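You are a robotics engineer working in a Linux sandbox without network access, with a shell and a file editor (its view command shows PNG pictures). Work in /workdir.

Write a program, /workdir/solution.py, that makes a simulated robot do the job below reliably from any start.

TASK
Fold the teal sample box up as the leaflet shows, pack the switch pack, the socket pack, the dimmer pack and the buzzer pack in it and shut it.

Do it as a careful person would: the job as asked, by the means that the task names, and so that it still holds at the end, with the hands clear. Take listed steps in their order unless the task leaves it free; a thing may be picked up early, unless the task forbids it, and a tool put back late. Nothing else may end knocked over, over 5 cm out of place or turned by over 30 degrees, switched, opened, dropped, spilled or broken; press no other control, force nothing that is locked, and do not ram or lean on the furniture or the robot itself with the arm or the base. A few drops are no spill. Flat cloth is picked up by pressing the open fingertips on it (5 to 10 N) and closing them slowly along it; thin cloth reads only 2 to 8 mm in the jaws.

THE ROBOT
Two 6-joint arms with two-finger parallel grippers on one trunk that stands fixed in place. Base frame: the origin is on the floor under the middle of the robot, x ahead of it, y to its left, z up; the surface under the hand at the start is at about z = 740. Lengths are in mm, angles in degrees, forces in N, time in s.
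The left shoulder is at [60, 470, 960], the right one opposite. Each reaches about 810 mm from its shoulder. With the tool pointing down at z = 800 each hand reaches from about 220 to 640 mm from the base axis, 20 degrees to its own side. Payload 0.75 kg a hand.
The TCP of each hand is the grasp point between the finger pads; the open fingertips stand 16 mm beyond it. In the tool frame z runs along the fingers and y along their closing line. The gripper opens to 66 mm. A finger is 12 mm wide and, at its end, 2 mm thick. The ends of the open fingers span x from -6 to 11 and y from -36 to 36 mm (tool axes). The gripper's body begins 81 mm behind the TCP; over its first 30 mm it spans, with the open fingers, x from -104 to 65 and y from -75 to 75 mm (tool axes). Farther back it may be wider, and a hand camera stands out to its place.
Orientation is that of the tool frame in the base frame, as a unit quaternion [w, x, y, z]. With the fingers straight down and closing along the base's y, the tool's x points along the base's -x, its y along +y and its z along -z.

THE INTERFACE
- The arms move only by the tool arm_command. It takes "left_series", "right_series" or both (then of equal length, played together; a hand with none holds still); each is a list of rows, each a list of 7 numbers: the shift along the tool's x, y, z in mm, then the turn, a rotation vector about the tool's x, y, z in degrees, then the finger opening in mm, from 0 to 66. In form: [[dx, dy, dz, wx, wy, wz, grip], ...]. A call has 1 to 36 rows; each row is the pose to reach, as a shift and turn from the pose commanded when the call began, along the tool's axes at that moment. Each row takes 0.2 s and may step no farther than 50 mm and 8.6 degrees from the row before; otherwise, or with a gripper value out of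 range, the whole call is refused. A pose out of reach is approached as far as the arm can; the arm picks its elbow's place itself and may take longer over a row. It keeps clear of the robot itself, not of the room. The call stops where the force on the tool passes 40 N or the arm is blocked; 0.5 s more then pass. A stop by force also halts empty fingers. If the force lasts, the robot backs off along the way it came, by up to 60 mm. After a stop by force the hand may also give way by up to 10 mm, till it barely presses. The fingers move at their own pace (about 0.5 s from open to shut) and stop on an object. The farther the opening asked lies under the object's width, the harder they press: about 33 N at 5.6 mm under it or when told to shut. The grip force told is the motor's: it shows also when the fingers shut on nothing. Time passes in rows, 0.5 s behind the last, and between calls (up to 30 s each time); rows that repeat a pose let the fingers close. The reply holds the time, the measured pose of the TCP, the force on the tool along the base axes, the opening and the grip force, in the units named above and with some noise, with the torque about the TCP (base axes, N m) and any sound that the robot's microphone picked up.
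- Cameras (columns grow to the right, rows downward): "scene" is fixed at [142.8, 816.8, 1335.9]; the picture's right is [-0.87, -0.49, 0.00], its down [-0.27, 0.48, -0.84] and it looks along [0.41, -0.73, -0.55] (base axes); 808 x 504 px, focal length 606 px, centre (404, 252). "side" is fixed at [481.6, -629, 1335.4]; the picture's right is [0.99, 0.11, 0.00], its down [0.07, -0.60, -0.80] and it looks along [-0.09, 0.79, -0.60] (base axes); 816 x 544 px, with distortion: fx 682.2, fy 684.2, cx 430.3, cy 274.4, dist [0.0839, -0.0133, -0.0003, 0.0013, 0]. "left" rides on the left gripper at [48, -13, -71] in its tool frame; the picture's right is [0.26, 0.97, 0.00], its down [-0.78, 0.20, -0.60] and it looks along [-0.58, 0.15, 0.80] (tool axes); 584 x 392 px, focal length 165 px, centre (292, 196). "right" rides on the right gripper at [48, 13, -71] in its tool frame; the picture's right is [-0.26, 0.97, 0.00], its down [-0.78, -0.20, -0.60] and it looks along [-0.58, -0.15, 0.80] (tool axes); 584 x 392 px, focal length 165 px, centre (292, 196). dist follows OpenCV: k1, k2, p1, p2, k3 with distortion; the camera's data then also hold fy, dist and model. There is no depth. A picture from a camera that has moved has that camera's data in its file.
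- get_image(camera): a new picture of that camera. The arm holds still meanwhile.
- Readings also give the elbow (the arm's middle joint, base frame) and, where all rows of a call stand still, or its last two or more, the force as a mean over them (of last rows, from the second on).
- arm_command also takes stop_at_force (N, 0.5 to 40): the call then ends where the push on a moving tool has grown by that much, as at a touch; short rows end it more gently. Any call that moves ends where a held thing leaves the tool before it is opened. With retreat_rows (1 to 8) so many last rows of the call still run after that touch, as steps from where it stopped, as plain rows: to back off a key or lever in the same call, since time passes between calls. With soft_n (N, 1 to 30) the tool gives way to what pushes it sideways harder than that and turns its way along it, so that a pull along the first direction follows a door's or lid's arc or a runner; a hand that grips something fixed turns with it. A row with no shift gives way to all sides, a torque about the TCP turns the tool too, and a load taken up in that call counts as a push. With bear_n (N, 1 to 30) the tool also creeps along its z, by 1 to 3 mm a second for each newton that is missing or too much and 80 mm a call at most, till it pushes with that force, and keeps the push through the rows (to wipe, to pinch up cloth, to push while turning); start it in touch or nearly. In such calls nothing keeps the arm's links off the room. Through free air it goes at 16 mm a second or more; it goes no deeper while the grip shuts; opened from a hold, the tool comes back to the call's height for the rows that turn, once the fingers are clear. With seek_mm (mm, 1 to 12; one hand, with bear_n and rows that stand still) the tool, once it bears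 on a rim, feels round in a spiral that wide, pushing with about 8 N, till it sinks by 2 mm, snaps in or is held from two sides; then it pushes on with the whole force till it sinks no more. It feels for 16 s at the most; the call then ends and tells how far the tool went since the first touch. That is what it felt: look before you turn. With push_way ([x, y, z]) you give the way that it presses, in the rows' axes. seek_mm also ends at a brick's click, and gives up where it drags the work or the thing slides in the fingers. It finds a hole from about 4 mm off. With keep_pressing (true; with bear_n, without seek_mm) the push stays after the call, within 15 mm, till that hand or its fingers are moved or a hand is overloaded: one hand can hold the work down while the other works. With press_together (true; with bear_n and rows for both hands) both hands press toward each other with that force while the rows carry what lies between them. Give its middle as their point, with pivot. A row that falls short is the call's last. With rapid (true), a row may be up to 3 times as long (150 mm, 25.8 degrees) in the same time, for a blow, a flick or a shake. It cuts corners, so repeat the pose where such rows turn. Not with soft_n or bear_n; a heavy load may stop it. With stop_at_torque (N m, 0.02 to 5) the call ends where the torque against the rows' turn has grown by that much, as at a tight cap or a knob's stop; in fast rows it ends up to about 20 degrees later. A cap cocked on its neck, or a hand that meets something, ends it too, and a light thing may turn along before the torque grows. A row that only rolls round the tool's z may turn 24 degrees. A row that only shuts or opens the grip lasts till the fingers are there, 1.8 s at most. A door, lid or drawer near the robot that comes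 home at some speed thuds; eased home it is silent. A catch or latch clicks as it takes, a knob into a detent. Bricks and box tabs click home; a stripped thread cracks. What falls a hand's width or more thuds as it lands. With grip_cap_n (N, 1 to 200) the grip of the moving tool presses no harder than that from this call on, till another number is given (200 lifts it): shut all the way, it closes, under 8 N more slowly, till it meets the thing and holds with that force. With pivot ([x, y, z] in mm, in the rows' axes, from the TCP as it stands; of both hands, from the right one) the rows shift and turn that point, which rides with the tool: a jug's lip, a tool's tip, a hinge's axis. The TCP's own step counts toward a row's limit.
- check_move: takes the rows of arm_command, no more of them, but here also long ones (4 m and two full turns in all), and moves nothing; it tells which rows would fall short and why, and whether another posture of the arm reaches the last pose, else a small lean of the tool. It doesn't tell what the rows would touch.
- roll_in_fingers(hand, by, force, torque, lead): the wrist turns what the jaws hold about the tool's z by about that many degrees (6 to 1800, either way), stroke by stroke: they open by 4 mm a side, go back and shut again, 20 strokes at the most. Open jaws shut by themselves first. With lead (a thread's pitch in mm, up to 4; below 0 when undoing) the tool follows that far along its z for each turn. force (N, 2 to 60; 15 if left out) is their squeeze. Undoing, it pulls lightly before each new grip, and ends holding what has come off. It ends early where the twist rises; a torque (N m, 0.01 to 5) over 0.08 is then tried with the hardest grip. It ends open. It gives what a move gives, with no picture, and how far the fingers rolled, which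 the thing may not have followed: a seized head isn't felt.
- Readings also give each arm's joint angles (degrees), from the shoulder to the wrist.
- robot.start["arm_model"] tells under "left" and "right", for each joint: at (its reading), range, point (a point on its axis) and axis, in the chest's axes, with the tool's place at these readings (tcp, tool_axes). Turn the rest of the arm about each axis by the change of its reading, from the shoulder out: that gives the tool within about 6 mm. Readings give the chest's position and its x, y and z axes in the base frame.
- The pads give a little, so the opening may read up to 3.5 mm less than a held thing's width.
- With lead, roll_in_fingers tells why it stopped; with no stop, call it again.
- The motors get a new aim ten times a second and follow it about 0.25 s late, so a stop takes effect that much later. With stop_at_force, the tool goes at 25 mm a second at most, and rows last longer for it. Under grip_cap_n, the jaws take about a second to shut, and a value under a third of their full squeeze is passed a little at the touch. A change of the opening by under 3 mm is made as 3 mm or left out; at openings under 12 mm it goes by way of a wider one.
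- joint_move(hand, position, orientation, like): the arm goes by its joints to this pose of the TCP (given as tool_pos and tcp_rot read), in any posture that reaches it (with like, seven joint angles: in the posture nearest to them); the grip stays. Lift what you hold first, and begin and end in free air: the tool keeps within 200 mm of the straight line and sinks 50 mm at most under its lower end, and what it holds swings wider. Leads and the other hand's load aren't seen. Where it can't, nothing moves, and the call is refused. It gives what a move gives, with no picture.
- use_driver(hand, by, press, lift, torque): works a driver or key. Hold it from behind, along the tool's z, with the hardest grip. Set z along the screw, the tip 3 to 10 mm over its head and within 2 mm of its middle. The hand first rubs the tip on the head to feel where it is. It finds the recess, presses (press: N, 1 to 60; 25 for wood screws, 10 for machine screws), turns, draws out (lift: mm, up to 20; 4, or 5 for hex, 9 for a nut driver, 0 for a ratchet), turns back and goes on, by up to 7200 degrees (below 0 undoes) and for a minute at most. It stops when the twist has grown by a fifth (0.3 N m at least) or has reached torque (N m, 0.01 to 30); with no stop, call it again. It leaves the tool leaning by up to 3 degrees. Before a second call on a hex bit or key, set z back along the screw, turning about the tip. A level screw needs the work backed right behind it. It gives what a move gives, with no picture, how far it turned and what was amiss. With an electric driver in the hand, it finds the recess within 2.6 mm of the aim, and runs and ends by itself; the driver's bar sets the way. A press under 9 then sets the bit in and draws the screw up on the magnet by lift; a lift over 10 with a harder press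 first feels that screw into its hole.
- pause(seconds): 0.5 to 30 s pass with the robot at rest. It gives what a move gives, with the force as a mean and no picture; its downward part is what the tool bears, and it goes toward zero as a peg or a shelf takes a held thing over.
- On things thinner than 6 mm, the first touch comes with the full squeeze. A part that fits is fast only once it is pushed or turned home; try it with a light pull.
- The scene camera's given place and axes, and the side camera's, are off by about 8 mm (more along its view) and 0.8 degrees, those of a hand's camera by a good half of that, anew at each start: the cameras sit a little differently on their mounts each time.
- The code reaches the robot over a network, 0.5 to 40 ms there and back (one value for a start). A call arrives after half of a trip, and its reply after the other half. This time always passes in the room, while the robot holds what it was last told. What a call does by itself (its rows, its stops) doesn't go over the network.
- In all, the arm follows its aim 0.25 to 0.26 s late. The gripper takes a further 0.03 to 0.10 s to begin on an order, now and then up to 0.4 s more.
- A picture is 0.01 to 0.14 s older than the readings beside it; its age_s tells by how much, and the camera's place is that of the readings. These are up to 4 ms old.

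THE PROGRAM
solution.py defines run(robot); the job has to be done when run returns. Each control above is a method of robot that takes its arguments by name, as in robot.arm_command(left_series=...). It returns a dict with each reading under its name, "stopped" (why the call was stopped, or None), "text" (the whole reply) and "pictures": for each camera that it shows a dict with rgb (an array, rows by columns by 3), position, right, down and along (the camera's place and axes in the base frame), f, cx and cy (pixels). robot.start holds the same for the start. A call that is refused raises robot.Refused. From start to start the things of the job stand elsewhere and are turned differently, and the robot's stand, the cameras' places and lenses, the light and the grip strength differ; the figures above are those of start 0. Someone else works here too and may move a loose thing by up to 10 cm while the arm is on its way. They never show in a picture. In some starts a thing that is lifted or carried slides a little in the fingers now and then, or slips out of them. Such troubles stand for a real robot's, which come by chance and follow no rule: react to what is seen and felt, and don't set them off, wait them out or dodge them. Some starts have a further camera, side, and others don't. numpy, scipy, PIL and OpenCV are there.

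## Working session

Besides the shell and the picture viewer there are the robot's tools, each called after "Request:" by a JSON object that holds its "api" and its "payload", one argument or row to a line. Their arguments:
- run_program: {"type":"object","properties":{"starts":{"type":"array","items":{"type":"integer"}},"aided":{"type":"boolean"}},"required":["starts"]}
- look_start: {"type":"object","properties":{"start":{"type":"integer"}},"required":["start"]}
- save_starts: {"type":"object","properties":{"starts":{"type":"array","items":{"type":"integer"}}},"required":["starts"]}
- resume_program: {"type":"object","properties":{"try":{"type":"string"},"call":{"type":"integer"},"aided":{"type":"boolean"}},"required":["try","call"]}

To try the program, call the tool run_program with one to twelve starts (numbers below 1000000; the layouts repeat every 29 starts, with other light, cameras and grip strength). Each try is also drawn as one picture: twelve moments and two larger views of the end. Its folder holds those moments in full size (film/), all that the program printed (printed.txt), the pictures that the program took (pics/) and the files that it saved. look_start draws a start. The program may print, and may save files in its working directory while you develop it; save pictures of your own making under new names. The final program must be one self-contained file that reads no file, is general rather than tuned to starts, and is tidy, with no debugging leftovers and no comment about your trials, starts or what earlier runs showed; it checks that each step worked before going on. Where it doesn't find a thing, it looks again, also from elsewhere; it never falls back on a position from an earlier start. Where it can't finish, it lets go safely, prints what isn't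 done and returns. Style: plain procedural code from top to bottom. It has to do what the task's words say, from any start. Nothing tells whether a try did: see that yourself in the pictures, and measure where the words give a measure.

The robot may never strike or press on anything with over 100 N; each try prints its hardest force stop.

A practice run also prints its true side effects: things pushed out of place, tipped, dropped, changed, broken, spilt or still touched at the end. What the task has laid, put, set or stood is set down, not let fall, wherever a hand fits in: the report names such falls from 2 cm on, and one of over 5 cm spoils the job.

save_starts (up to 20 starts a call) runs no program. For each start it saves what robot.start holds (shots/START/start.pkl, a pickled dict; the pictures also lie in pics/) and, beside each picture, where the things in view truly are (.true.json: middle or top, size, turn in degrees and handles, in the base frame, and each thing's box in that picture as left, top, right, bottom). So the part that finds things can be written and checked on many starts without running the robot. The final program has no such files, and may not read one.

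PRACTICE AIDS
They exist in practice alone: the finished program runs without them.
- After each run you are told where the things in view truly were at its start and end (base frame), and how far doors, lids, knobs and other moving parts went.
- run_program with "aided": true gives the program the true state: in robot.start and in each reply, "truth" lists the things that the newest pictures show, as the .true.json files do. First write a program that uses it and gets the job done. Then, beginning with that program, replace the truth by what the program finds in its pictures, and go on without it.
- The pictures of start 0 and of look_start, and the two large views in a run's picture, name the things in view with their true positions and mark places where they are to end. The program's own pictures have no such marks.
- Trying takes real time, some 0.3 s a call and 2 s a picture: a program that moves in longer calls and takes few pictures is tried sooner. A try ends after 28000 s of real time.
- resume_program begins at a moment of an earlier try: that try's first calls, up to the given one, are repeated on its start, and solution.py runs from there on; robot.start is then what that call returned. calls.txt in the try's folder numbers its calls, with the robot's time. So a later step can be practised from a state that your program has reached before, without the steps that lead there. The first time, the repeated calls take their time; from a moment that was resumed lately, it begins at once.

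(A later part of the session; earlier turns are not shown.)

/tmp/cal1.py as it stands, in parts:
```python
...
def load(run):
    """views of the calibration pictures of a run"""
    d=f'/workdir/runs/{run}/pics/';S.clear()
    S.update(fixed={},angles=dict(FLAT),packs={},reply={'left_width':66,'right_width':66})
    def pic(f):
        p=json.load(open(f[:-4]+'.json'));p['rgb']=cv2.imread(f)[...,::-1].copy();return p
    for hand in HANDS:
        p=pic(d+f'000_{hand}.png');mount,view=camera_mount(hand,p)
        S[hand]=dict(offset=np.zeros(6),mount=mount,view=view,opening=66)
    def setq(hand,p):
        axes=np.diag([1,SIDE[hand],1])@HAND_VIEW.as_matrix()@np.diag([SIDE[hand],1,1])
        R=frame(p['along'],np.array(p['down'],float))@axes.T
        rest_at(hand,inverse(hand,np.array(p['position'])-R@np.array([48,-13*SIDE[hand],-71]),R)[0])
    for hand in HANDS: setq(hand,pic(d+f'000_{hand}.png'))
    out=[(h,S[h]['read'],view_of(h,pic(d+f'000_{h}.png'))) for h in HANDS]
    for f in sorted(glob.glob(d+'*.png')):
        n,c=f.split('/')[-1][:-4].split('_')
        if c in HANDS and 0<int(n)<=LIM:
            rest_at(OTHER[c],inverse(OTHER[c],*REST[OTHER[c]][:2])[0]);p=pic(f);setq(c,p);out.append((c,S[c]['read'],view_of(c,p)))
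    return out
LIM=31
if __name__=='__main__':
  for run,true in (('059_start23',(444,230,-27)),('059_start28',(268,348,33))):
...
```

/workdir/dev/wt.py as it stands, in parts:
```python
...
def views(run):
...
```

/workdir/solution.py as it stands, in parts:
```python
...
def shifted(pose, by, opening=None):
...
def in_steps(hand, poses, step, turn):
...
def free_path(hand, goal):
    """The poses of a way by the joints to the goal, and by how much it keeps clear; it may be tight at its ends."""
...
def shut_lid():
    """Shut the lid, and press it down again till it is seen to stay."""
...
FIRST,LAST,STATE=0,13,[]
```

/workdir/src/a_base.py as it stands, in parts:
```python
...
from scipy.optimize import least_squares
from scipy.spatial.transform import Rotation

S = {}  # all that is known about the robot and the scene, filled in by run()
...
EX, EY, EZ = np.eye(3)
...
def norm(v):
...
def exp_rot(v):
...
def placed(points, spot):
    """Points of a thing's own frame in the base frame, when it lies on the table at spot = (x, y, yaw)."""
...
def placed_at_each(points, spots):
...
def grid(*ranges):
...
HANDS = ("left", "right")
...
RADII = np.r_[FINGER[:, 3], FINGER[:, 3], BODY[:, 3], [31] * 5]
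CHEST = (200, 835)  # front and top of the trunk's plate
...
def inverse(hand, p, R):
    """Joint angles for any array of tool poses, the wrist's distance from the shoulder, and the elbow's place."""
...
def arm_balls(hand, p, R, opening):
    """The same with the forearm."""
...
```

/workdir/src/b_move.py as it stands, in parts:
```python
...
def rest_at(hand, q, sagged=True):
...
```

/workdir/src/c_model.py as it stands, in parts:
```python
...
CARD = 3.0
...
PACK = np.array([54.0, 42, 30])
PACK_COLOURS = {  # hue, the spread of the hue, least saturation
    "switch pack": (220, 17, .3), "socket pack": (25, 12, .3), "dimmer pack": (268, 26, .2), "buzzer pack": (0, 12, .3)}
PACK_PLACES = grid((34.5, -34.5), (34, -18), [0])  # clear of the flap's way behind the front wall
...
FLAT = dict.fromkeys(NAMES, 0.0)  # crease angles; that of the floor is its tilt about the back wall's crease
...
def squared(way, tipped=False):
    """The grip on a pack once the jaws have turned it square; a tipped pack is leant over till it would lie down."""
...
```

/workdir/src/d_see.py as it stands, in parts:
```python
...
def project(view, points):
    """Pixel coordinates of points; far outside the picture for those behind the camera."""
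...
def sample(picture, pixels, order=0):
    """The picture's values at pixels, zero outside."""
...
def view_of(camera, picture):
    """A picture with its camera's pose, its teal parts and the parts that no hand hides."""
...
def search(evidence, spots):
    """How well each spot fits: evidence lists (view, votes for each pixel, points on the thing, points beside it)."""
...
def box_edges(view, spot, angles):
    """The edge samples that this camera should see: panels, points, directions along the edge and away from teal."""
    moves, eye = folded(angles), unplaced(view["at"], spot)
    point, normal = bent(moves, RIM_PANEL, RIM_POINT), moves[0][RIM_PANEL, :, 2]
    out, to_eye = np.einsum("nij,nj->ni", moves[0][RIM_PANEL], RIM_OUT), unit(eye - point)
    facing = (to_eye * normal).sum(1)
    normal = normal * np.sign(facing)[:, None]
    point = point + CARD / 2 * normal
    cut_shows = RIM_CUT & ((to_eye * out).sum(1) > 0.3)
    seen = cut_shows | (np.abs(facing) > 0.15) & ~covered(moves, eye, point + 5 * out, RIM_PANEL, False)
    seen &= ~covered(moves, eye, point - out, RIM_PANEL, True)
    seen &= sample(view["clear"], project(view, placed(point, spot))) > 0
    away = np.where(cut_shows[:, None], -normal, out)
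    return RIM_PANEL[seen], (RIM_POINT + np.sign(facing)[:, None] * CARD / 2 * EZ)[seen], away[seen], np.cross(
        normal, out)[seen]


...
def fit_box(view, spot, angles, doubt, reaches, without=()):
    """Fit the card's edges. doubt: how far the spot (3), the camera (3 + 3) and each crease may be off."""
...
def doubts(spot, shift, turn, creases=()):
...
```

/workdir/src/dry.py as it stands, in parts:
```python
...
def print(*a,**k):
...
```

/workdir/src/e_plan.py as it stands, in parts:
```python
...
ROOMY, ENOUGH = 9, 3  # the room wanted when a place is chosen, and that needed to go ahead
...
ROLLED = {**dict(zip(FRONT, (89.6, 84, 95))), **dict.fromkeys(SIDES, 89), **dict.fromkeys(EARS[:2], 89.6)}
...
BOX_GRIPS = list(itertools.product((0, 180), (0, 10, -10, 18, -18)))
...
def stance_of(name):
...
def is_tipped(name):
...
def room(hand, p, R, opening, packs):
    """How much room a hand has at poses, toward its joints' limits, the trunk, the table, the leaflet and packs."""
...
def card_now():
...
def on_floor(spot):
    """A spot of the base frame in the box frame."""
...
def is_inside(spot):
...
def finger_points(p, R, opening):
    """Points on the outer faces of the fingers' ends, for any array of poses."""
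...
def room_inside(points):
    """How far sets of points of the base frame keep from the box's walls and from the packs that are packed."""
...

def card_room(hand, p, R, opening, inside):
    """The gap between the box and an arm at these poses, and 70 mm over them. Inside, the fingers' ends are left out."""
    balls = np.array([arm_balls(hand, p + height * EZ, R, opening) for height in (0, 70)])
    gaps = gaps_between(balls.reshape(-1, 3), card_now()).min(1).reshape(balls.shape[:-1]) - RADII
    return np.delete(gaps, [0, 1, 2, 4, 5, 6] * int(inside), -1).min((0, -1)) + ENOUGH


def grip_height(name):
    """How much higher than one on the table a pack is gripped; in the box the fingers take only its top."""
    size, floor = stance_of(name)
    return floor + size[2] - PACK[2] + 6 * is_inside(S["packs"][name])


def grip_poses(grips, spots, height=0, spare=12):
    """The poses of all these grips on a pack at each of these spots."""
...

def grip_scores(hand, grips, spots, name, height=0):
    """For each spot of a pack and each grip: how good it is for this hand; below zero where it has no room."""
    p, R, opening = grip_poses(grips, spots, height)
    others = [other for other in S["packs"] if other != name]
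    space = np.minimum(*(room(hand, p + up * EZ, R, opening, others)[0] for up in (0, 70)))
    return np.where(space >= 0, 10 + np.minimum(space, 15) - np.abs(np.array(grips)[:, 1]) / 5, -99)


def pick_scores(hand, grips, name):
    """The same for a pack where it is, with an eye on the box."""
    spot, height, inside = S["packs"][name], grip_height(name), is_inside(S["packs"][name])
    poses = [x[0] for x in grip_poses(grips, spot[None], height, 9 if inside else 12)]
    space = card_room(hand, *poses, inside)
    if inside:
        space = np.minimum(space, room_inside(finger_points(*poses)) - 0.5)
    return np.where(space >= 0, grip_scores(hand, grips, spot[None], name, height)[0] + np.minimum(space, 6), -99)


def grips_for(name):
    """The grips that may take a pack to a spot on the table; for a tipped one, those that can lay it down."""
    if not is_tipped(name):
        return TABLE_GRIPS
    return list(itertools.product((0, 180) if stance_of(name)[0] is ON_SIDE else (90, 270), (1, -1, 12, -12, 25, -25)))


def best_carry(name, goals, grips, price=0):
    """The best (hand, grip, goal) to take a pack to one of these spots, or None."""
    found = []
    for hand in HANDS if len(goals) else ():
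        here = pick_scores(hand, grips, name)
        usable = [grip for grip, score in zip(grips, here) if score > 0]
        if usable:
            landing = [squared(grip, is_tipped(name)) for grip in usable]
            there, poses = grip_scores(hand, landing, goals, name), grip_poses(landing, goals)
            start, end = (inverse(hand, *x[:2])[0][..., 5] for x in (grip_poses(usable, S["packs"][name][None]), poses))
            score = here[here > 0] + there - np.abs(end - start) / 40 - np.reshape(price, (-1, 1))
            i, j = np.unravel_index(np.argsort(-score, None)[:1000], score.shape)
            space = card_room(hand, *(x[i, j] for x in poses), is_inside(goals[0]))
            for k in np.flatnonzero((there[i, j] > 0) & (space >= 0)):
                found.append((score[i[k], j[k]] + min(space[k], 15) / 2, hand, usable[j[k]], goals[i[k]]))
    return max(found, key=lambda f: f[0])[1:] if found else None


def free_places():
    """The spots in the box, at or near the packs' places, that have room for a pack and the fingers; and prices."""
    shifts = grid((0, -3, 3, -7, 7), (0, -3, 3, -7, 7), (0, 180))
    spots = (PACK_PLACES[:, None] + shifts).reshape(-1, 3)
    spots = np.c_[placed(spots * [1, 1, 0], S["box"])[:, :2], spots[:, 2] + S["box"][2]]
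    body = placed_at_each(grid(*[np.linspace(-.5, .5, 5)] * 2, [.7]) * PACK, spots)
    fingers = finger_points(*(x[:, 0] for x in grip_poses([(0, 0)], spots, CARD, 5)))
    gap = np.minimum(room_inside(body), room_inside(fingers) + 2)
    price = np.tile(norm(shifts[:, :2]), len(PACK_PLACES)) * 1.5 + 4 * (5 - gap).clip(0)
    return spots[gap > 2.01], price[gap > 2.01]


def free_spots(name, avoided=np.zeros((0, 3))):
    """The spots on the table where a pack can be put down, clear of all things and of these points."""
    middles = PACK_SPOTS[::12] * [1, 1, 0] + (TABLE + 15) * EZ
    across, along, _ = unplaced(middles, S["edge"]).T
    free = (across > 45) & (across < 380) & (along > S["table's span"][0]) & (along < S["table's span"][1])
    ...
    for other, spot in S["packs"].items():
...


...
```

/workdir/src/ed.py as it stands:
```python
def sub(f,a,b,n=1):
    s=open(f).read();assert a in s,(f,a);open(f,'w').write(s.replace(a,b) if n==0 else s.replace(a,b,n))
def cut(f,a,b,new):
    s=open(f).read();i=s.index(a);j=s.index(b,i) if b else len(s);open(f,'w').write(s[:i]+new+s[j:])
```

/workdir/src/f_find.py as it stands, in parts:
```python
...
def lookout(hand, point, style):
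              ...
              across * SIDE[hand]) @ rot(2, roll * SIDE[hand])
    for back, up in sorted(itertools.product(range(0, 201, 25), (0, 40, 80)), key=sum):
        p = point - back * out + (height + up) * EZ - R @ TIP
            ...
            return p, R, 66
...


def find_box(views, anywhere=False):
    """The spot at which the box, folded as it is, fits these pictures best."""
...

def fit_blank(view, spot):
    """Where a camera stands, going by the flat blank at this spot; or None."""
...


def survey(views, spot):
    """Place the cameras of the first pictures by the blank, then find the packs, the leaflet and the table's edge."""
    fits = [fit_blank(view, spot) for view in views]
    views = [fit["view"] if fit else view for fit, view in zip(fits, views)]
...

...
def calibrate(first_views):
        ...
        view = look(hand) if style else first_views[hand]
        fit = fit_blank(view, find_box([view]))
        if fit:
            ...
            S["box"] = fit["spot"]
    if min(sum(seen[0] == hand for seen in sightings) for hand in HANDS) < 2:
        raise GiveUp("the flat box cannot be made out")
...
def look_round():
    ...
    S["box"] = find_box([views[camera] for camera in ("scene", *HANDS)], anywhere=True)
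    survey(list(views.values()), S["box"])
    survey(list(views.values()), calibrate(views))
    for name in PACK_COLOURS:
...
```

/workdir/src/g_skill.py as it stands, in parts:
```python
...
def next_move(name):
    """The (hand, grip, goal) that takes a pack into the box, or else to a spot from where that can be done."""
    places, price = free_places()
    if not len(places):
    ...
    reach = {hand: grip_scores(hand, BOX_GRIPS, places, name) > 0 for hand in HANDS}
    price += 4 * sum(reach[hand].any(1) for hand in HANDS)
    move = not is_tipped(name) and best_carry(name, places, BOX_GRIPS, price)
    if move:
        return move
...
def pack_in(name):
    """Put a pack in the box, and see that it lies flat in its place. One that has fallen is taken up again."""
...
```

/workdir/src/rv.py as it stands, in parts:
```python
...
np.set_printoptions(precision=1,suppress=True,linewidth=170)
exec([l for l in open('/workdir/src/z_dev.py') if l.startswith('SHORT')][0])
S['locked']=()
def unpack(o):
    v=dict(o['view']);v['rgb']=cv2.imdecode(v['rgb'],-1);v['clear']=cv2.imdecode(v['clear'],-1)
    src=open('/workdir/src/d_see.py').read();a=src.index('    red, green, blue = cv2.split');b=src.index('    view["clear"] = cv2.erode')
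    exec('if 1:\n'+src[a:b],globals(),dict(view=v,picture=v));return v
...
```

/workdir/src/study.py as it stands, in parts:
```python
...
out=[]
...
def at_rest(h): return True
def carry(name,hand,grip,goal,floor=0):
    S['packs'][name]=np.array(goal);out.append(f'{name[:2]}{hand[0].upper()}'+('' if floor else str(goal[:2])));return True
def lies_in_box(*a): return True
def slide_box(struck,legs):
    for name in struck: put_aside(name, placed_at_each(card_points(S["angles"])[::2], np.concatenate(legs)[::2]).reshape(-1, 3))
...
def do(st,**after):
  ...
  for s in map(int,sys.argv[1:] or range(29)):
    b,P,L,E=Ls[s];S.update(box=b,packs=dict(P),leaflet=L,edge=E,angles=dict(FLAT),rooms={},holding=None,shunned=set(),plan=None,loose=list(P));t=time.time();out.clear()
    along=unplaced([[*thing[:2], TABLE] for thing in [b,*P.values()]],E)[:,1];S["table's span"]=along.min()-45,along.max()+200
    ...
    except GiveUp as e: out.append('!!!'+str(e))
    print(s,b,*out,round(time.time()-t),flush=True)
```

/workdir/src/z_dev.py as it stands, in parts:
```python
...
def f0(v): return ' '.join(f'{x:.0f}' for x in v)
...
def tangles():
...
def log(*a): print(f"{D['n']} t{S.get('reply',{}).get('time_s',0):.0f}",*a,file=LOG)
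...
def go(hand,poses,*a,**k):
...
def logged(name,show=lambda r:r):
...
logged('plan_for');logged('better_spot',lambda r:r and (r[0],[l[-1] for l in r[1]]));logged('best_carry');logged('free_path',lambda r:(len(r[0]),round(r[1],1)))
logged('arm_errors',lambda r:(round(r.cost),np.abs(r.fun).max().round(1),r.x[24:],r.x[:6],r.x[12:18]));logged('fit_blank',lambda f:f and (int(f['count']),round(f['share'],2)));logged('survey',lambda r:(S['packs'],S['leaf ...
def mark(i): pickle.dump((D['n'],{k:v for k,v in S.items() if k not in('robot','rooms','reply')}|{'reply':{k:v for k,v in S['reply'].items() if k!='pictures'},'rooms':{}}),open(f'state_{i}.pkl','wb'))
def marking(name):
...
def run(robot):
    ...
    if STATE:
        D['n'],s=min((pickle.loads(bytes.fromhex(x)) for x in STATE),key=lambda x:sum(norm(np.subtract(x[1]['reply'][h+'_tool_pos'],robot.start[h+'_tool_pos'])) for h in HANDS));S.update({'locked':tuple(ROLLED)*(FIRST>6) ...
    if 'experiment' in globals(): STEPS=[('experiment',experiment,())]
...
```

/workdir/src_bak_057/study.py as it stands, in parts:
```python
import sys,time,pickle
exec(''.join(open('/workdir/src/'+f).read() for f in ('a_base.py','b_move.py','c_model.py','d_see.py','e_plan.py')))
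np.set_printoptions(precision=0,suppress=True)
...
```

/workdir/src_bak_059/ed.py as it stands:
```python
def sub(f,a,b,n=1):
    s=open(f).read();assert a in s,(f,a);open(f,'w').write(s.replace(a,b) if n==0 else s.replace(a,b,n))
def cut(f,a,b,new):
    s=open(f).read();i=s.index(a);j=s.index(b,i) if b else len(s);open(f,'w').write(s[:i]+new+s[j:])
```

```bash
cd /workdir/src; cat > /tmp/e.py <<'E'
from ed import *
cut('f_find.py','def fit_blank(','def survey(','''def fit_blank(view, spots):
    """Where a camera stands, going by the flat blank at one of these spots; or None."""
    fits = []
    for turn, spot in itertools.product([np.zeros(3), *grid(*[(-3, 3)] * 3)], spots):
        turned = {**view, "axes": exp_rot(turn) @ view["axes"]}
        fit = fit_box(turned, spot, FLAT, doubts(0, 10, 3), (30, 24, 16, 10, 5, 3, 3))
        if fit and fit["count"] > 60 and fit["share"] > 0.55:
            fits.append(fit)
            if fit["share"] > 0.85:
                break
    return max(fits, key=lambda f: f["count"] * f["share"], default=None)


''')
sub('f_find.py','fits = [fit_blank(view, spot) for view in views]','fits = [fit_blank(view, [spot]) for view in views]')
sub('f_find.py','fit = fit_blank(view, find_box([view]))','fit = fit_blank(view, [S["box"], find_box([view])])')
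sub('f_find.py','''    for back, up in sorted(itertools.product(range(0, 201, 25), (0, 40, 80)), key=sum):''','''    for back, up in sorted(grid(range(-100, 201, 25), (0, 40, 80)), key=lambda offset: np.abs(offset).sum()):''')
sub('f_find.py','''    if min(sum(seen[0] == hand for seen in sightings) for hand in HANDS) < 2:''','''    if {seen[0] for seen in sightings} != set(HANDS):''')
sub('f_find.py','''    survey(list(views.values()), S["box"])
''','''    S["box"] = find_box([views[camera] for camera in S["cameras"]])
    survey(list(views.values()), S["box"])
''')
sub('d_see.py','''    seen &= sample(view["clear"], project(view, placed(point, spot))) > 0
''','''    base = placed(point, spot)
    seen &= sample(view["clear"], project(view, base)) > 0
    rise = (CHEST[1] - base[:, 2]) / np.maximum(view["at"][2] - base[:, 2], 1)
    seen &= (rise > 1) | (base[:, 0] + rise * (view["at"][0] - base[:, 0]) > CHEST[0])
''')
sub('z_dev.py',"logged('survey'","logged('find_pack',lambda f:f and (round(f[0],1),f[1],f[2])) if 0 else 0;logged('survey'")
E
PYTHONPATH=. python3 /tmp/e.py; cat > /tmp/cal2.py <<'E'
exec(open('/tmp/cal1.py').read().split("if __name__")[0].replace("opening=66)","opening=66,cargo=np.zeros((0,3)))"))
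for run in sys.argv[1:]:
    LIM=33;views=load(run);d=f'/workdir/runs/{run}/pics/'
    for h,q,v in views[:2]: rest_at(h,q)
    fixed=[]
    for c in('scene','side'):
        if glob.glob(d+f'000_{c}.png'):
            p=json.load(open(d+f'000_{c}.json'));p['rgb']=cv2.imread(d+f'000_{c}.png')[...,::-1].copy();fixed.append(view_of(c,p))
    S['box']=np.array([400.,150,0]);a=S['box']=find_box([fixed[0],views[0][2],views[1][2]],True);S['box']=find_box(fixed)
    true=re.search(r'\| (\d+ -?\d+ y-?\d+)',open(d+'../log.txt').read())[1];t=time.time()
    print(run,true,a,S['box'],*[f and f"{f['count']}/{f['share']:.2f}" for v in fixed for f in[fit_blank(v,[S['box']])]],'|',end=' ')
    for h,q,v in views:
        f=fit_blank(v,[S['box'],find_box([v])])
        print(h[0]+(f"{f['count']}/{f['share']:.2f}{'*'*(f['spot']!=S['box']).any()}" if f else '-'),end=' ')
        if f: S['box']=f['spot']
    print(round(time.time()-t),flush=True)
E
sed -i "s/{'\*'\*(f\['spot'\]!=S\['box'\]).any()}/{'*'*int((f['spot']!=S['box']).any())}/" /tmp/cal2.py; python3 /tmp/cal2.py 059_start23 059_start28 059_start3 059_start8 059_start25
```

```text
059_start23 444 230 y-27 [445.5 200.7 -28.6] [446.6 224.1 -25.7] 264/0.84 266/0.85 | l172/0.80* r- r188/0.86* r102/0.87* r198/0.73* r174/0.88* l131/0.83* l117/0.89* l105/0.88* l134/0.81* l123/0.83* l116/0.83* 10
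059_start28 268 348 y33 [282.2 343.2  31.4] [285.8 344.   30.4] 179/0.57 170/0.73 | l117/0.98* r98/0.88* r112/0.75* r104/0.71* r123/0.82* l124/0.80* l103/0.82* 8
059_start3 336 114 y71 [335.5 106.5  69.6] [330.8 114.1  72.1] 184/0.78 193/0.74 | l149/0.98* r75/0.74* r77/0.78* r78/0.81* r70/0.75* r96/0.75* r86/0.72* r75/0.71* l126/0.82* l100/0.80* l105/0.73* 14
059_start8 431 108 y-23 [431.4  94.6 -24. ] [427.8 108.3 -24. ] 155/0.91 267/0.85 | l188/0.88* r152/0.94* r160/0.81* r84/0.88* r143/0.88* r168/0.80* r140/0.77* r139/0.90* l118/0.89* l102/0.86* l111/0.81* l113/0.73* 8
059_start25 345 157 y48 [352.2 162.4  46.8] [341.  157.   49.3] 214/0.78 155/0.85 | l151/0.98* r- r137/0.86* r69/0.78* r80/0.65* r124/0.86* r73/0.71* r83/0.57* l117/0.80* l61/0.79* l113/0.82* l118/0.73* 13
```

```bash
cd /workdir/src; python3 - <<'E'
from ed import *
cut('study.py','def carry(','def slide_box(','''def carry(name,hand,grip,goal):
    S['packs'][name]=np.array(goal);out.append(f'{name[:2]}{hand[0].upper()}'+(str(on_floor(goal)[:2]).replace(' ','') if is_inside(goal) else str(goal[:2])));return True
''')
sub('study.py',"loose=list(P))","stance={},packed={})")
sub('z_dev.py',"S.update({'locked':tuple(ROLLED)*(FIRST>6),'shunned':set()},**s)","S.update({'stance':{},'packed':{}},**s)")
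E
timeout 560 python3 study.py | sed 's/ \. / /g;s/ \. / /g;s/\. */,/g;s/  */ /g' | cut -c1-210
```

```text
0 [437,186,-22,] ,soR[ 345,-155,] ->[380,60,-15,]L1 soR[ 420,-205,] roR18 T ,T swR[35,-18,] soR[-35,-18,] diR[-34,34,] buR[35,34,] liL28 11
1 [368,171,-19,] ->[380,160,15,]L1 ,roR14 ->[395,140,0,]L1 T ,T swR[-38,-25,] soR[395,-5,] soL[35,34,] diR[295,-55,] diL[-34,34,] buL[34,-18,] liL39 15
2 [394,111,22,] ,->[335,140,15,]L1 roR10 ->[395,140,0,]L1 T ,T swR[-38,-25,] soR[395,-5,] soL[34,34,] diR[320,-30,] diL[-34,34,] buR[395,-5,] buL[34,-18,] liL39 12
3 [336,114,71,] ,swR[ 520,-230,] ->[380,-20,30,]L1 roR20 ->[365,-20,-15,]L1 T ,T ->[395,-20,15,]L1 swR[-35,-18,] soR[ 470,-155,] soR[-35,34,] diR[ 495,-155,] diR[35,-18,] buL[345,220,] buL[345,220,] buL[345,220
4 [367,97,-29,] ->[380,80,-30,]L1 ,roR18 ->[365,40,-15,]L1 T ,T swR[35,-18,] soR[-34,34,] diR[-35,-18,] buR[35,34,] liL28 8
5 [436,237,-8,] ,->[335,140,15,]L1 soR[ 295,-130,] roR20 ->[395,140,0,]L1 T ,T swR[-38,-25,] soR[370,-5,] soL[34,34,] diR[270,20,] diL[34,-18,] buR[395,-5,] buL[-34,34,] liL39 12
6 [391,158,-6,] lsL4 ,->[350,140,15,]L1 roR15 ->[395,140,0,]L1 T ,T swL[-34,-18,] soR[320,-30,] soL[-34,34,] diR[270,-55,] diL[34,34,] buR[295,-5,] buL[34,-18,] liL39 9
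7 [381,102,11,] ->[380,160,15,]L1 ,roR14 ->[395,140,0,]L1 T ,T swR[-38,-25,] soR[295,-5,] soL[-34,34,] diR[320,-5,] diL[34,-18,] buR[320,-5,] buL[34,34,] liL39 14
8 [431,108,-23,] ->[365,140,0,]L1 ,roR10 ->[395,140,0,]L1 T ,T swR[-38,-25,] soR[395,-5,] soL[35,34,] diR[395,-5,] diL[-34,34,] buR[395,-5,] buL[34,-18,] liL39 17
9 [ 494,318,-182,] ->[ 365,160,-345,]L1 lfR3 inL5 diR[ 320,-105,] roR14 ->[ 395,140,-360,]L1 T ,T swR[295,-5,] swL[35,34,] soR[370,-5,] soL[-35,-18,] diL[34,-18,] buR[295,-5,] buL[-34,34,] liL39 20
10 [442,204,2,] ,->[350,140,15,]L1 diR[ 420,-130,] roR22 ->[395,140,0,]L1 T ,T swR[-38,-25,] soR[395,-5,] soL[35,34,] diR[295,-5,] diL[-34,34,] buR[395,-5,] buL[34,-18,] liL39 11
11 [396,187,-44,] ->[350,140,0,]L1 ,roR14 ->[395,140,0,]L1 T ,T swR[-38,-25,] soR[345,-5,] soL[-34,34,] diR[295,-5,] diL[34,34,] buR[295,-5,] buL[34,-18,] liL39 14
12 [342,135,2,] buR[520,-55,] ->[380,160,15,]L1 ,roR14 ->[395,140,-0,]L1 T ,T swR[-37,-25,] soR[270,20,] soL[34,34,] diR[345,-30,] diL[-35,34,] buR[370,-5,] buL[35,-18,] liL39 14
13 [321,156,18,] swR[ 470,-105,] diR[570,-55,] ->[380,100,30,]L1 ,->[335,140,15,]L1 roR20 ->[365,100,15,]L1 T swR[ 520,-155,] diR[ 595,-105,] ->[470,-40,30,]L1 T ,T ->[425,20,15,]L1 swR[-35,-18,] soL[34,34,] di
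14 [475,219,1,] lfL3 ->[380,160,15,]L1 ,roR14 ->[395,140,-0,]L1 T ,T swR[-37,-25,] soR[395,-5,] soL[34,34,] diR[395,-5,] diL[-35,34,] buR[395,-5,] buL[35,-18,] liL39 14
15 [428,32,33,] ->[365,160,15,]L1 ,roR18 ->[395,140,0,]L1 T ,T swR[-38,-25,] soR[295,-5,] soL[-34,34,] diR[295,-5,] diL[34,-18,] buL[34,34,] liL39 14
16 [423,178,14,] ,->[335,140,15,]L1 roR7 ->[395,140,0,]L1 T ,T swL[-34,-18,] soR[395,-5,] soL[-34,34,] diR[295,-5,] diL[34,34,] buR[395,-5,] buL[34,-18,] liL39 11
17 [448,244,-8,] ,buR[ 570,-105,] ->[395,60,-30,]L1 roR22 ->[395,60,-15,]L1 T ,T swR[-35,-18,] soL[595,245,] soL[34,34,] diR[34,-18,] buR[-34,34,] liL30 6
18 [389,192,12,] ,->[365,160,45,]L2 swR[ 570,-180,] roR15 ->[395,140,0,]L1 T ,T swR[-38,-25,] soL[34,-18,] diR[295,-5,] diL[34,34,] buR[395,-5,] buL[-34,34,] liL39 7
19 [374,140,16,] ->[380,160,15,]L1 lfL7 ,soR[ 345,-130,] roR14 ->[395,140,0,]L1 T ,T swR[-38,-25,] soR[395,-5,] soL[-34,34,] diR[395,-5,] diL[34,34,] buR[295,-5,] buL[34,-18,] liL39 14
20 [501,175,15,] lfL5 ->[380,160,15,]L1 ,swR[ 520,-155,] roR14 ->[395,140,0,]L1 T ,T swR[-38,-25,] soR[370,-5,] soL[35,34,] diR[370,-5,] diL[-34,34,] buR[370,-5,] buL[34,-18,] liL39 15
21 [407,179,-7,] ,->[350,140,15,]L1 diR[ 420,-130,] roR8 ->[395,140,0,]L1 T ,T swR[-38,-25,] soR[395,-5,] soL[34,34,] diR[295,-5,] diL[-34,34,] buR[320,-5,] buL[34,-18,] liL39 10
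22 [428,41,14,] ->[365,80,-30,]L1 ,roR14 ->[365,40,-15,]L1 T ,T swR[-35,-18,] soR[34,-18,] diR[-34,34,] buR[34,34,] liL28 12
23 [444,230,-27,] ,swR[ 470,-205,] ->[395,40,-15,]L1 roR3 T ,T swR[-35,-18,] soR[35,-18,] diL[570,395,] diL[-34,34,] buR[34,34,] liL32 5
24 [463,141,-16,] ->[365,140,0,]L1 ,roR10 ->[395,140,0,]L1 T ,T swR[-38,-25,] soR[395,-5,] soL[35,34,] diR[395,-5,] diL[-34,34,] buR[345,-5,] buL[34,-18,] liL39 14
25 [345,157,48,] soR[ 495,-180,] ->[350,0,0,]L1 ,roR21 ->[350,0,-15,]L1 T ,T ->[365,-20,0,]L1 swR[-34,34,] soR[34,-18,] diR[ 595,-230,] diR[-34,-18,] buL[320,220,] buL[370,245,] buL[370,270,] buL[34,34,] liL21 
26 [510,190,-4,] swR[395,-80,] ->[380,160,15,]L1 lfL7 ,swR[ 445,-105,] roR14 ->[395,140,-0,]L1 T ,T swR[-37,-25,] soR[395,-5,] soL[34,34,] diR[395,-5,] diL[-35,34,] buR[345,-5,] buL[35,-18,] liL39 15
27 [370,164,18,] ->[380,160,15,]L1 lfL7 ,swR[ 445,-105,] roR14 ->[395,140,0,]L1 T ,T swR[-38,-25,] soR[345,-30,] soL[35,34,] diR[395,-5,] diL[34,-18,] buR[370,-5,] buL[-34,34,] liL39 14
28 [268,348,33,] soL[520,170,] diL[595,120,] ->[380,120,15,]L1 ,->[335,140,15,]L1 roR20 soL[520,-55,] ->[335,40,-15,]L1 T ,T ->[335,40,0,]L1 swR[-35,-18,] soR[-34,34,] diL[520,170,] diL[35,34,] buL[34,-18,] liL
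```

```bash
cd /workdir/src; cat > /tmp/s13.py <<'E'
import sys;sys.argv=['x'];exec(open('/workdir/src/study.py').read().split("if __name__")[0])
for r in ('059_start13','059_start25','059_start3'):
    S.clear();S.update({'stance':{},'packed':{}},**pickle.load(open(f'/workdir/runs/{r}/state_9.pkl','rb'))[1]);out.clear();t=time.time()
    try:
        for n in PACK_COLOURS: pack_in(n)
        do('lid')
    except GiveUp as e: out.append('!!!'+str(e))
    print(r,*out,round(time.time()-t))
E
python3 /tmp/s13.py
```

```text
059_start13 ->[425.  20.  15.]L1 swR[-34.-18.] soL[34.34.] diR[ 495. -105.] diR[-34.34.] buR[ 595. -205.] buR[35.-18.] liL23 3
059_start25 ->[335.   0.   0.]L1 swR[-34.34.] soR[34.-18.] diR[ 595. -230.] diR[-34.-18.] buL[520. 120.] buL[34.34.] liL22 3
059_start3 ->[395. -20.  15.]L1 swR[-35.-18.] soR[ 470. -155.] soR[-35.34.] diR[ 495. -155.] diR[35.-18.] buL[520. 120.] buL[34.34.] liL14 5
```

```bash
cd /workdir/src; cat > /tmp/e.py <<'E'
from ed import *
sub('a_base.py','from scipy.spatial.transform','from scipy.spatial import cKDTree\nfrom scipy.spatial.transform')
cut('e_plan.py','def card_room(','def grip_height(','')
cut('e_plan.py','def grip_scores(','def grips_for(','''def grip_scores(hand, grips, spots, name, height=0):
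    """For each spot of a pack and each grip: how good it is for this hand; below zero where it has no room."""
    p, R, opening = grip_poses(grips, spots, height)
    others = [other for other in S["packs"] if other != name]
    space = np.minimum(*(room(hand, p + up * EZ, R, opening, others)[0] for up in (0, 70)))
    open_ones, fingers = space >= 0, [0, 1, 2, 4, 5, 6] if len(spots) and is_inside(spots[0]) else []
    for up in (0, 70):
        balls = arm_balls(hand, p[open_ones] + up * EZ, R[open_ones], opening[open_ones])
        gaps = cKDTree(card_now()).query(balls, distance_upper_bound=55)[0] - RADII + ENOUGH
        space[open_ones] = np.minimum(space[open_ones], np.delete(gaps, fingers, -1).min(-1))
    return np.where(space >= 0, 10 + np.minimum(space, 15) - np.abs(np.array(grips)[:, 1]) / 5, -99)


def pick_scores(hand, grips, name):
    """The same for a pack where it is; in the box, the fingers have to fit in beside it."""
    spots, height = S["packs"][name][None], grip_height(name)
    scores = grip_scores(hand, grips, spots, name, height)[0]
    if is_inside(spots[0]):
        space = room_inside(finger_points(*grip_poses(grips, spots, height, 9)))[0]
        return np.where(space > 0.3, scores + 2 * np.minimum(space, 6), -99)
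    return scores


''')
cut('e_plan.py','def best_carry(','def free_spots(','''def best_carry(name, goals, grips, price=0):
    """The best (hand, grip, goal) to take a pack to one of these spots, or None."""
    found = []
    for hand in HANDS if len(goals) else ():
        here = pick_scores(hand, grips, name)
        usable = [grip for grip, score in zip(grips, here) if score > 0]
        if usable:
            landing = [squared(grip, is_tipped(name)) for grip in usable]
            there = grip_scores(hand, landing, goals, name)
            start, end = (inverse(hand, *grip_poses(ways, spots)[:2])[0][..., 5]
                          for ways, spots in ((usable, S["packs"][name][None]), (landing, goals)))
            score = here[here > 0] + there - np.abs(end - start) / 40 - np.reshape(price, (-1, 1))
            i, j = np.unravel_index(np.where(there > 0, score, -np.inf).argmax(), score.shape)
            if there[i, j] > 0:
                found.append((score[i, j], hand, usable[j], goals[i]))
    return max(found, key=lambda f: f[0])[1:] if found else None


def free_places():
    """The spots in the box, at or near the packs' places, that have room for a pack and the fingers."""
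    shifts, free = grid(range(-8, 9, 2), range(-6, 11, 2), [0]), []
    for place in PACK_PLACES:
        spots = np.c_[placed(place + shifts, S["box"])[:, :2], np.full(len(shifts), S["box"][2])]
        body = placed_at_each(grid(*[np.linspace(-.5, .5, 5)] * 2, [.7]) * PACK, spots)
        fingers = finger_points(*grip_poses([(0, 0)], spots, CARD, 3))[:, 0]
        gap = np.minimum(room_inside(body), 3 * room_inside(fingers))
        best = (np.minimum(gap, 7) - 0.4 * norm(shifts) - 99 * (gap < 1.5)).argmax()
        free += [spots[best] + turn * EZ for turn in (0, 180) if gap[best] >= 1.5]
    return np.array(free)


''')
sub('g_skill.py','places, price = free_places()','places = free_places()')
sub('g_skill.py','''    price += 4 * sum(reach[hand].any(1) for hand in HANDS)
    move = not is_tipped(name) and best_carry(name, places, BOX_GRIPS, price)
''','''    move = not is_tipped(name) and best_carry(name, places, BOX_GRIPS, 4 * sum(reach[hand].any(1) for hand in HANDS))
''')
sub('study.py',"print(s,b,*out,","out[:]=[o for o in out[max(i for i,o in enumerate(out) if o=='T')+1:]] if 'T' in out else out;print(s,*out,")
E
PYTHONPATH=. python3 /tmp/e.py; (timeout 560 python3 study.py $(seq 0 14) > /tmp/a.txt &  timeout 560 python3 study.py $(seq 15 28) > /tmp/b.txt; wait); cat /tmp/a.txt /tmp/b.txt | sed 's/ \. / /g;s/\[[^]]*\]//g;s/  */ /g' | cut -c1-150; python3 /tmp/s13.py
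```

```text
0 swR soR diR buR liL28 6
1 swR swL soR soL diR diL buL liL39 10
2 swR swL soR soL diR diL buR buL liL39 6
3 ->L1 swR soR soR diR diR buL buL liL14 5
4 swR soR diR buR liL28 6
5 swR swL soR soL diR diL buR buL liL39 8
6 swL soR soL diR diL buR buL liL39 5
7 swR swL soR soL diR diL buR buL liL39 10
8 swR swL soR soL diR diL buR buL liL39 12
9 swR swL soR soL diL buR buL liL39 13
10 swR swL soR soL diR diL buR buL liL39 7
11 swR swL soR soL diR diL buR buL liL39 12
12 swR swL soR soL diR diL buR buL liL39 10
13 ->L1 swR soL diR diR buR buR liL25 8
14 swR swL soR soL diR diL buR buL liL39 11
15 swR swL soR soL diR diL buL liL39 14
16 swL soR soL diR diL buR buL liL39 7
17 swR soL soL diR buR liL30 4
18 swR swL soL diR diL buR buL liL39 5
19 swR swL soR soL diR diL buR buL liL39 12
20 swR swL soR soL diR diL buR buL liL39 12
21 swR swL soR soL diR diL buR buL liL39 6
22 swR soR diR buR liL28 11
23 swR soR diL diL buR liL32 3
24 swR swL soR soL diR diL buR buL liL39 12
25 ->L1 swR soR diR diR buL buL liL21 5
26 swR swL soR soL diR diL buR buL liL39 13
27 swR swL soR soL diR diL buR buL liL39 12
28 ->L1 swR soR diL diL buL liL32 7
059_start13 ->[425.  20.  15.]L1 swR[-34.-18.] soL[34.34.] diR[ 520. -105.] diR[-34.34.] buR[ 620. -255.] buR[35.-18.] liL23 2
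059_start25 ->[335.   0.   0.]L1 swR[-34.34.] soR[-34.-18.] diR[ 595. -230.] diR[34.-18.] buL[520. 120.] buL[34.34.] liL22 2
059_start3 ->[395. -20.  15.]L1 swR[-35.-18.] soR[ 470. -155.] soR[-35.34.] diR[ 495. -155.] diR[35.-18.] buL[520. 120.] buL[34.34.] liL14 2
```

```bash
cd /workdir/src; cat > exp_drop.py <<'E'
import random
RNG=random.Random(1);DROPS={}
_travel=travel
def travel(hand,goal,carrying=False):
    if carrying and len(S[hand]['cargo']) and is_inside(goal[0]) and DROPS.get(len(S['packed']),0)<1:
        DROPS[len(S['packed'])]=1
        path,_=free_path(hand,goal);path=in_steps(hand,path,25,8)
        k=max(1,len(path)-RNG.randint(0,6))
        go(hand,path[:k]+[shifted(p,0,66) for p in (path[k:]+path[-1:]*3)[:3]],step=46,turn=8)
        log('DROP');return False
    return _travel(hand,goal,carrying)
def experiment():
    RNG.seed(SEED+int(S['box'][0]))
    for n in PACK_COLOURS: log('PACK',n);pack_in(n)
    log('STEP 13');shut_lid()
SEED=1
E
python3 - <<'E'
from ed import *
sub('z_dev.py',"def mark(i):","""_lfp=look_for_pack
def look_for_pack(name,hand=None):
    r=_lfp(name,hand);t=tangles()[0].get(name);sz,fl=stance_of(name)
    log(' found',name[:3],r,f0(S['packs'][name]),f"h{sz[2]:.0f}+{fl:.0f}",t and f"true {f0(t['centre'])} y{t['yaw']:.0f} t{t['tilt']}",*(['in',f0(on_floor(S['packs'][name]))] if is_inside(S['packs'][name]) else []));return r
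def mark(i):""")
sub('z_dev.py',"logged('find_pack',lambda f:f and (round(f[0],1),f[1],f[2])) if 0 else 0;","")
E
python3 mk.py 13 059_start8,059_start7 9 9 exp_drop.py; python3 -m pyflakes ../solution.py 2>/dev/null | head
```

```text
resume 059_start8 602
resume 059_start7 676
```

Request:
{"api": "resume_program", "payload": {
  "try": "059_start8",
  "call": 602,
  "aided": true
}}

```text
start 8: the program ran to its end; ended at 1171 s after 132 calls; force stops 6, the hardest at 52 N; side effects: kit dimmer was dropped, not set down; kit switch was dropped, not set down; kit socket was dropped, not set down; switch pack was let fall 7 cm into its place; socket pack was let fall 6 cm into its place; dimmer pack was let fall 5 cm into its place; picture: runs/061_start8/film.png
truly, at the start (base frame, mm): teal sample box middle [431.0, 108.0, 741.0], turned -23.0 degrees; switch pack middle [339.0, -170.0, 755.0], turned -98.0 degrees; teal sample box inside top [431.0, 110.0, 743.0], turned -23.0 degrees; socket pack middle [478.0, -188.0, 755.0], turned -71.0 degrees; dimmer pack middle [412.0, -114.0, 755.0], turned 178.0 degrees; buzzer pack middle [600.0, -104.0, 755.0], turned -136.0 degrees; teal sample box left side middle [330.0, 151.0, 741.0], turned to -0.0 degrees (shut 90.0, open 0.0); teal sample box left front ear middle [293.0, 63.0, 741.0], turned to -0.0 degrees (shut 90.0, open 0.0); teal sample box left back ear middle [367.0, 237.0, 741.0], turned to 0.0 degrees (shut 90.0, open 0.0); teal sample box front wall middle [394.0, 21.0, 741.0], turned to -0.0 degrees (shut 90.0, open 0.0); teal sample box wall top middle [383.0, -5.0, 741.0], turned to -0.0 degrees (shut 90.0, open 0.0); teal sample box back wall middle [467.0,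 195.0, 741.0], turned to -0.0 degrees (shut 90.0, open 0.0); teal sample box inner wall middle [372.0, -30.0, 741.0], turned to -0.0 degrees (shut 90.0, open 0.0); teal sample box left lid wing middle [413.0, 318.0, 741.0], turned to 0.0 degrees (shut 90.0, open 0.0); teal sample box right side middle [531.0, 66.0, 741.0], turned to -0.0 degrees (shut 90.0, open 0.0); teal sample box right front ear middle [494.0, -22.0, 741.0], turned to -0.0 degrees (shut 90.0, open 0.0)
truly, at the end (base frame, mm): teal sample box middle [392.0, 135.0, 741.0], turned 0.0 degrees; switch pack middle [422.0, 170.0, 758.0], turned 0.0 degrees; teal sample box inside top [392.0, 137.0, 743.0], turned 0.0 degrees; socket pack middle [356.0, 120.0, 758.0], turned 0.0 degrees; dimmer pack middle [422.0, 101.0, 770.0], turned 87.0 degrees; buzzer pack middle [600.0, -104.0, 755.0], turned -136.0 degrees; teal sample box lid flap middle [393.0, 352.0, 858.0], turned to 62.2 degrees (shut 90.0, open 0.0); teal sample box left lid wing middle [313.0, 293.0, 820.0], turned to 91.7 degrees (shut 90.0, open 0.0); teal sample box lid middle [392.0, 300.0, 803.0], turned to -0.2 degrees (shut 90.0, open 0.0); teal sample box right lid wing middle [469.0, 292.0, 820.0], turned to 97.7 degrees (shut 90.0, open 0.0); teal sample box left back ear middle [335.0, 203.0, 767.0], turned to 85.3 degrees (shut 90.0, open 0.0); teal sample box back wall middle [392.0, 225.0, 755.0], turned to 32.8 degrees (shut 90.0, open 0.0); teal sample box right back ear middle [448.0, 203.0, 767.0], turned to 84.5 degrees (shut 90.0, open 0.0); teal sample box left side middle [307.0, 136.0, 767.0], turned to 89.0 degrees (shut 90.0, open 0.0); teal sample box wall top middle [391.0, 69.0, 792.0], turned to 88.3 degrees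 (shut 90.0, open 0.0); teal sample box right side middle [476.0, 135.0, 767.0], turned to 89.2 degrees (shut 90.0, open 0.0)
truly, parts that move: teal sample box left side turns from 90 (shut) to 0 (open) degrees: -0 at the start, -0 to 139.6 on the way, 89 at the end; teal sample box left front ear turns from 90 (shut) to 0 (open) degrees: -0 at the start, -10 to 151.7 on the way, 89.6 at the end; teal sample box left back ear turns from 90 (shut) to 0 (open) degrees: 0 at the start, -10 to 154.2 on the way, 85.3 at the end; teal sample box front wall turns from 90 (shut) to 0 (open) degrees: -0 at the start, -14.6 to 91.1 on the way, 89.4 at the end; teal sample box wall top turns from 90 (shut) to 0 (open) degrees: -0 at the start, -0.2 to 89.9 on the way, 88.3 at the end; teal sample box back wall turns from 90 (shut) to 0 (open) degrees: -0 at the start, -14.6 to 90.6 on the way, 32.8 at the end; teal sample box inner wall turns from 90 (shut) to 0 (open) degrees: -0 at the start, -0 to 123.2 on the way, 90.9 at the end; teal sample box left lid wing turns from 90 (shut) to 0 (open) degrees: 0 at the start, 0 to 172 on the way, 91.7 at the end
Stopped: the dimmer pack cannot be brought into the box. Not done: experiment.
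cpu 11 LS=89 RS=89 LB=85 RB=84 WT=88 BW=33 LID=-0 LW=92 RW=98 FL=62
```

```bash
cd /workdir/src; cat > lgp.sh <<'E'
#!/bin/bash
# lgp.sh run from to : log of the packing; only the truth of the pack in hand
awk -v a=$2 -v b=$3 '$1+0>=a && $1+0<=b' /workdir/runs/$1*/log.txt | grep -av "free_path\|crept\|settle:\|best_carry.*None${4:+\|$4}" | sed 's/np.float64//g;s/stops so far: [0-9]*, the hardest at [0-9]* N//;s/ [0-9]*\.[0-9]s$//;s/ t[0-9]* / /;s/ t0//g;s/array//;s/ pack//;s/stopped in row.*hand)://;s/  */ /g;s/ | *$//' | cut -c1-${W:-150}
E
bash lgp.sh 061_start8 600 9999 'travel:\|take:.* | *$' | cut -c1-135 | head -90
```

```text
602 PACK switch
602 best_carry switch ('right', (0, 0), ([345., -30., 90.]))
605 found swi True 335 -169 82 h30+0 true 339 -170 755 y-98
611 take:1683 r +[-61 -332 11] -[-53 -280 11] e1.6 w52.9 F7 | swi:339 -171 755 y-99 
612 carry:1726 r +[-60 -331 24] -[-52 -279 24] e2.1 w52.9 F8 | swi:339 -171 768 y-99 
614 set_down:1705 r +[-45 -193 19] -[-45 -140 19] e1.6 w52.9 F19 | swi:351 -32 764 y-90 t1 
615 set_down:1709 r +[-46 -195 11] -[-46 -142 10] e2.7 w52.9 F11 | swi:350 -34 755 y-90 
616 set_down:1712 r +[-45 -200 9] -[-45 -138 8] e4.6 w61.8 F4
617 set_down:1713 r +[-45 -198 81] -[-45 -136 82] e2.3 w61.8 F8
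617 best_carry switch ('left', (0, 0), ([424.8, 170.9, 180.3]))
622 found swi True 346 -32 91 h30+0 true 350 -34 755 y-90
629 carry:1726 l +[-45 -196 24] -[-46 -143 24] e2.2 w52.9 F8 | swi:350 -35 768 y-90 
630 DROP
631 carry:1740 l +[67 34 106] -[2 34 106] e1.0 w65.9 F8
632 found swi True 424 136 165 h30+3 true 428 135 758 y-14 in 34 -0 165
632 best_carry switch ('left', (0, 0), ([424.8, 170.9, 180.3]))
634 found swi True 424 137 166 h30+3 true 428 135 758 y-14 in 34 -0 166
641 carry:1726 l +[60 -7 83] -[9 6 83] e0.7 w52.9 F10 | swi:428 135 821 y-14 
643 track left d[-1.2 0.3 -0.1] at 389.4 137.0 0.2 n81 s0.78 WT=84/88 IW=95/91
644 carry:1733 l +[61 35 75] -[8 35 75] e0.9 w52.9 F6 | swi:428 170 813 y0 
645 set_down:1705 l +[60 35 27] -[7 35 27] e1.8 w52.9 F7 | swi:426 170 765 y0 
646 set_down:1709 l +[58 36 20] -[5 36 20] e3.7 w52.9 F11 | swi:424 171 758 y0 
647 set_down:1712 l +[62 35 17] -[-0 35 18] e5.5 w61.8 F8
648 set_down:1713 l +[63 32 89] -[2 33 89] e2.5 w61.8 F8
649 found swi True 420 173 1 h30+3 true 424 171 758 y0 in 31 36 1
649 PACK socket
649 best_carry socket ('right', (270, 0), ([395., -5., 120.]))
652 found soc True 475 -186 109 h30+0 true 478 -188 755 y-71
657 take:1683 r +[64 -331 11] -[103 -317 11] e2.0 w41.0 F13 | soc:477 -189 755 y-71 
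658 carry:1726 r +[65 -329 25] -[103 -315 25] e1.3 w40.8 F9 | soc:478 -187 769 y-71 
660 set_down:1705 r +[-12 -152 16] -[23 -131 16] e3.0 w40.8 F3 | soc:399 -6 761 y-60 t1 
661 set_down:1709 r +[-12 -153 10] -[23 -132 10] e2.3 w41.0 F23 | soc:399 -7 755 y-60 
662 set_down:1712 r +[-17 -156 7] -[26 -131 6] e5.9 w50.0 F2
663 set_down:1713 r +[-17 -155 79] -[26 -130 79] e0.9 w50.0 F9
663 best_carry socket ('left', (180, 0), ([354.7, 170.9, 180.2]))
666 found soc True 395 -5 120 h30+0 true 399 -7 755 y-60
672 take:1683 l +[-9 -117 10] -[17 -163 9] e3.6 w52.9 F16 | soc:397 -5 755 y-60 
673 carry:1726 l +[-10 -117 26] -[16 -163 25] e3.2 w52.9 F10 | soc:397 -5 771 y-60 
674 DROP
675 carry:1740 l +[-68 34 104] -[-2 34 104] e0.8 w65.9 F8
676 found soc True 363 151 -4 h30+3 true 367 149 758 y-5 in -27 14 -5
676 best_carry socket ('left', (90, 0), ([595., 295., 30.]))
679 found soc True 363 151 -4 h30+3 true 367 149 758 y-5 in -27 14 -4
685 take:1683 l +[-27 -7 21] -[-24 34 21] e1.1 w41.0 F6 | soc:367 147 758 y-5 
686 carry:1726 l +[-28 -7 81] -[-25 34 82] e1.6 w40.8 F10 | soc:366 148 818 y-5 
688 set_down:1705 l +[216 139 26] -[196 175 26] e1.0 w40.8 F23 | soc:599 293 759 y30 
689 set_down:1709 l +[217 139 21] -[196 175 21] e2.7 w41.0 F18 | soc:599 293 755 y30 
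690 set_down:1712 l +[217 136 14] -[192 179 14] e4.5 w50.0 F2
691 set_down:1713 l +[218 135 88] -[193 179 88] e2.2 w50.0 F8
691 best_carry socket ('left', (180, 0), ([354.9, 118.9, 0.2]))
693 found soc True 595 294 30 h30+0 true 599 293 755 y30
696 take:1683 l +[228 170 11] -[183 143 11] e1.1 w52.9 F12 | soc:598 293 755 y30 
697 carry:1726 l +[231 169 30] -[185 143 29] e4.1 w52.9 F25 | soc:601 292 773 y30 t1 
699 track left d[0.7 2.1 0.1] at 390.0 139.1 0.3 n49 s0.84 WT=84/88 IW=95/91
700 carry:1733 l +[-8 -19 69] -[-61 -19 69] e1.2 w52.9 F6 | soc:359 117 814 y-1 t1 
701 set_down:1705 l +[-9 -17 23] -[-61 -17 23] e2.0 w52.9 F6 | soc:358 120 768 y0 t1 
702 set_down:1709 l +[-10 -15 13] -[-63 -15 14] e3.7 w52.9 F8 | soc:357 121 758 y0 
703 set_down:1712 l +[-5 -14 13] -[-67 -14 14] e4.3 w61.8 F9 | 392 135 y0 z1 swi:422 170 758 y0 soc:355 121 758 y-1 
704 set_down:1713 l +[-2 -18 83] -[-64 -18 83] e1.2 w61.8 F8 | soc:356 120 758 y0 
705 found soc True 352 122 1 h30+3 true 356 120 758 y0 in -38 -17 1
705 PACK dimmer
705 best_carry dimmer ('right', (0, 0), ([395., -5., 0.]))
708 found dim True 406 -113 -2 h30+0 true 410 -116 755 y178
714 take:1683 r +[-12 -250 12] -[40 -252 12] e1.6 w52.9 F19 | dim:409 -115 755 y177 
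715 carry:1726 r +[-12 -249 25] -[40 -252 25] e2.3 w52.9 F7 | dim:409 -115 768 y177 
717 set_down:1705 r +[-22 -143 19] -[31 -144 19] e0.6 w52.9 F27 | dim:399 -8 763 y180 
718 set_down:1709 r +[-23 -144 12] -[30 -144 11] e1.1 w52.9 F8 | dim:398 -9 755 y-180 
719 set_down:1712 r +[-28 -145 8] -[34 -145 7] e4.7 w61.8 F20
720 set_down:1713 r +[-27 -141 81] -[35 -141 81] e3.5 w61.8 F9
720 best_carry dimmer ('left', (0, 0), ([355.4, 172.9, 0.3]))
723 found dim True 395 -7 1 h30+0 true 398 -9 755 y-180
729 take:1683 l +[-23 -147 12] -[30 -146 12] e0.8 w52.9 F27 | dim:397 -9 755 y-179 
730 carry:1726 l +[-23 -147 25] -[30 -146 25] e1.6 w52.9 F8 | dim:397 -9 767 y-179 
731 DROP
732 carry:1740 l +[-55 8 105] -[11 8 105] e0.5 w65.9 F8
733 found dim True 418 103 1 h54+3 true 422 101 770 y87 t90 in 27 -37 0
```

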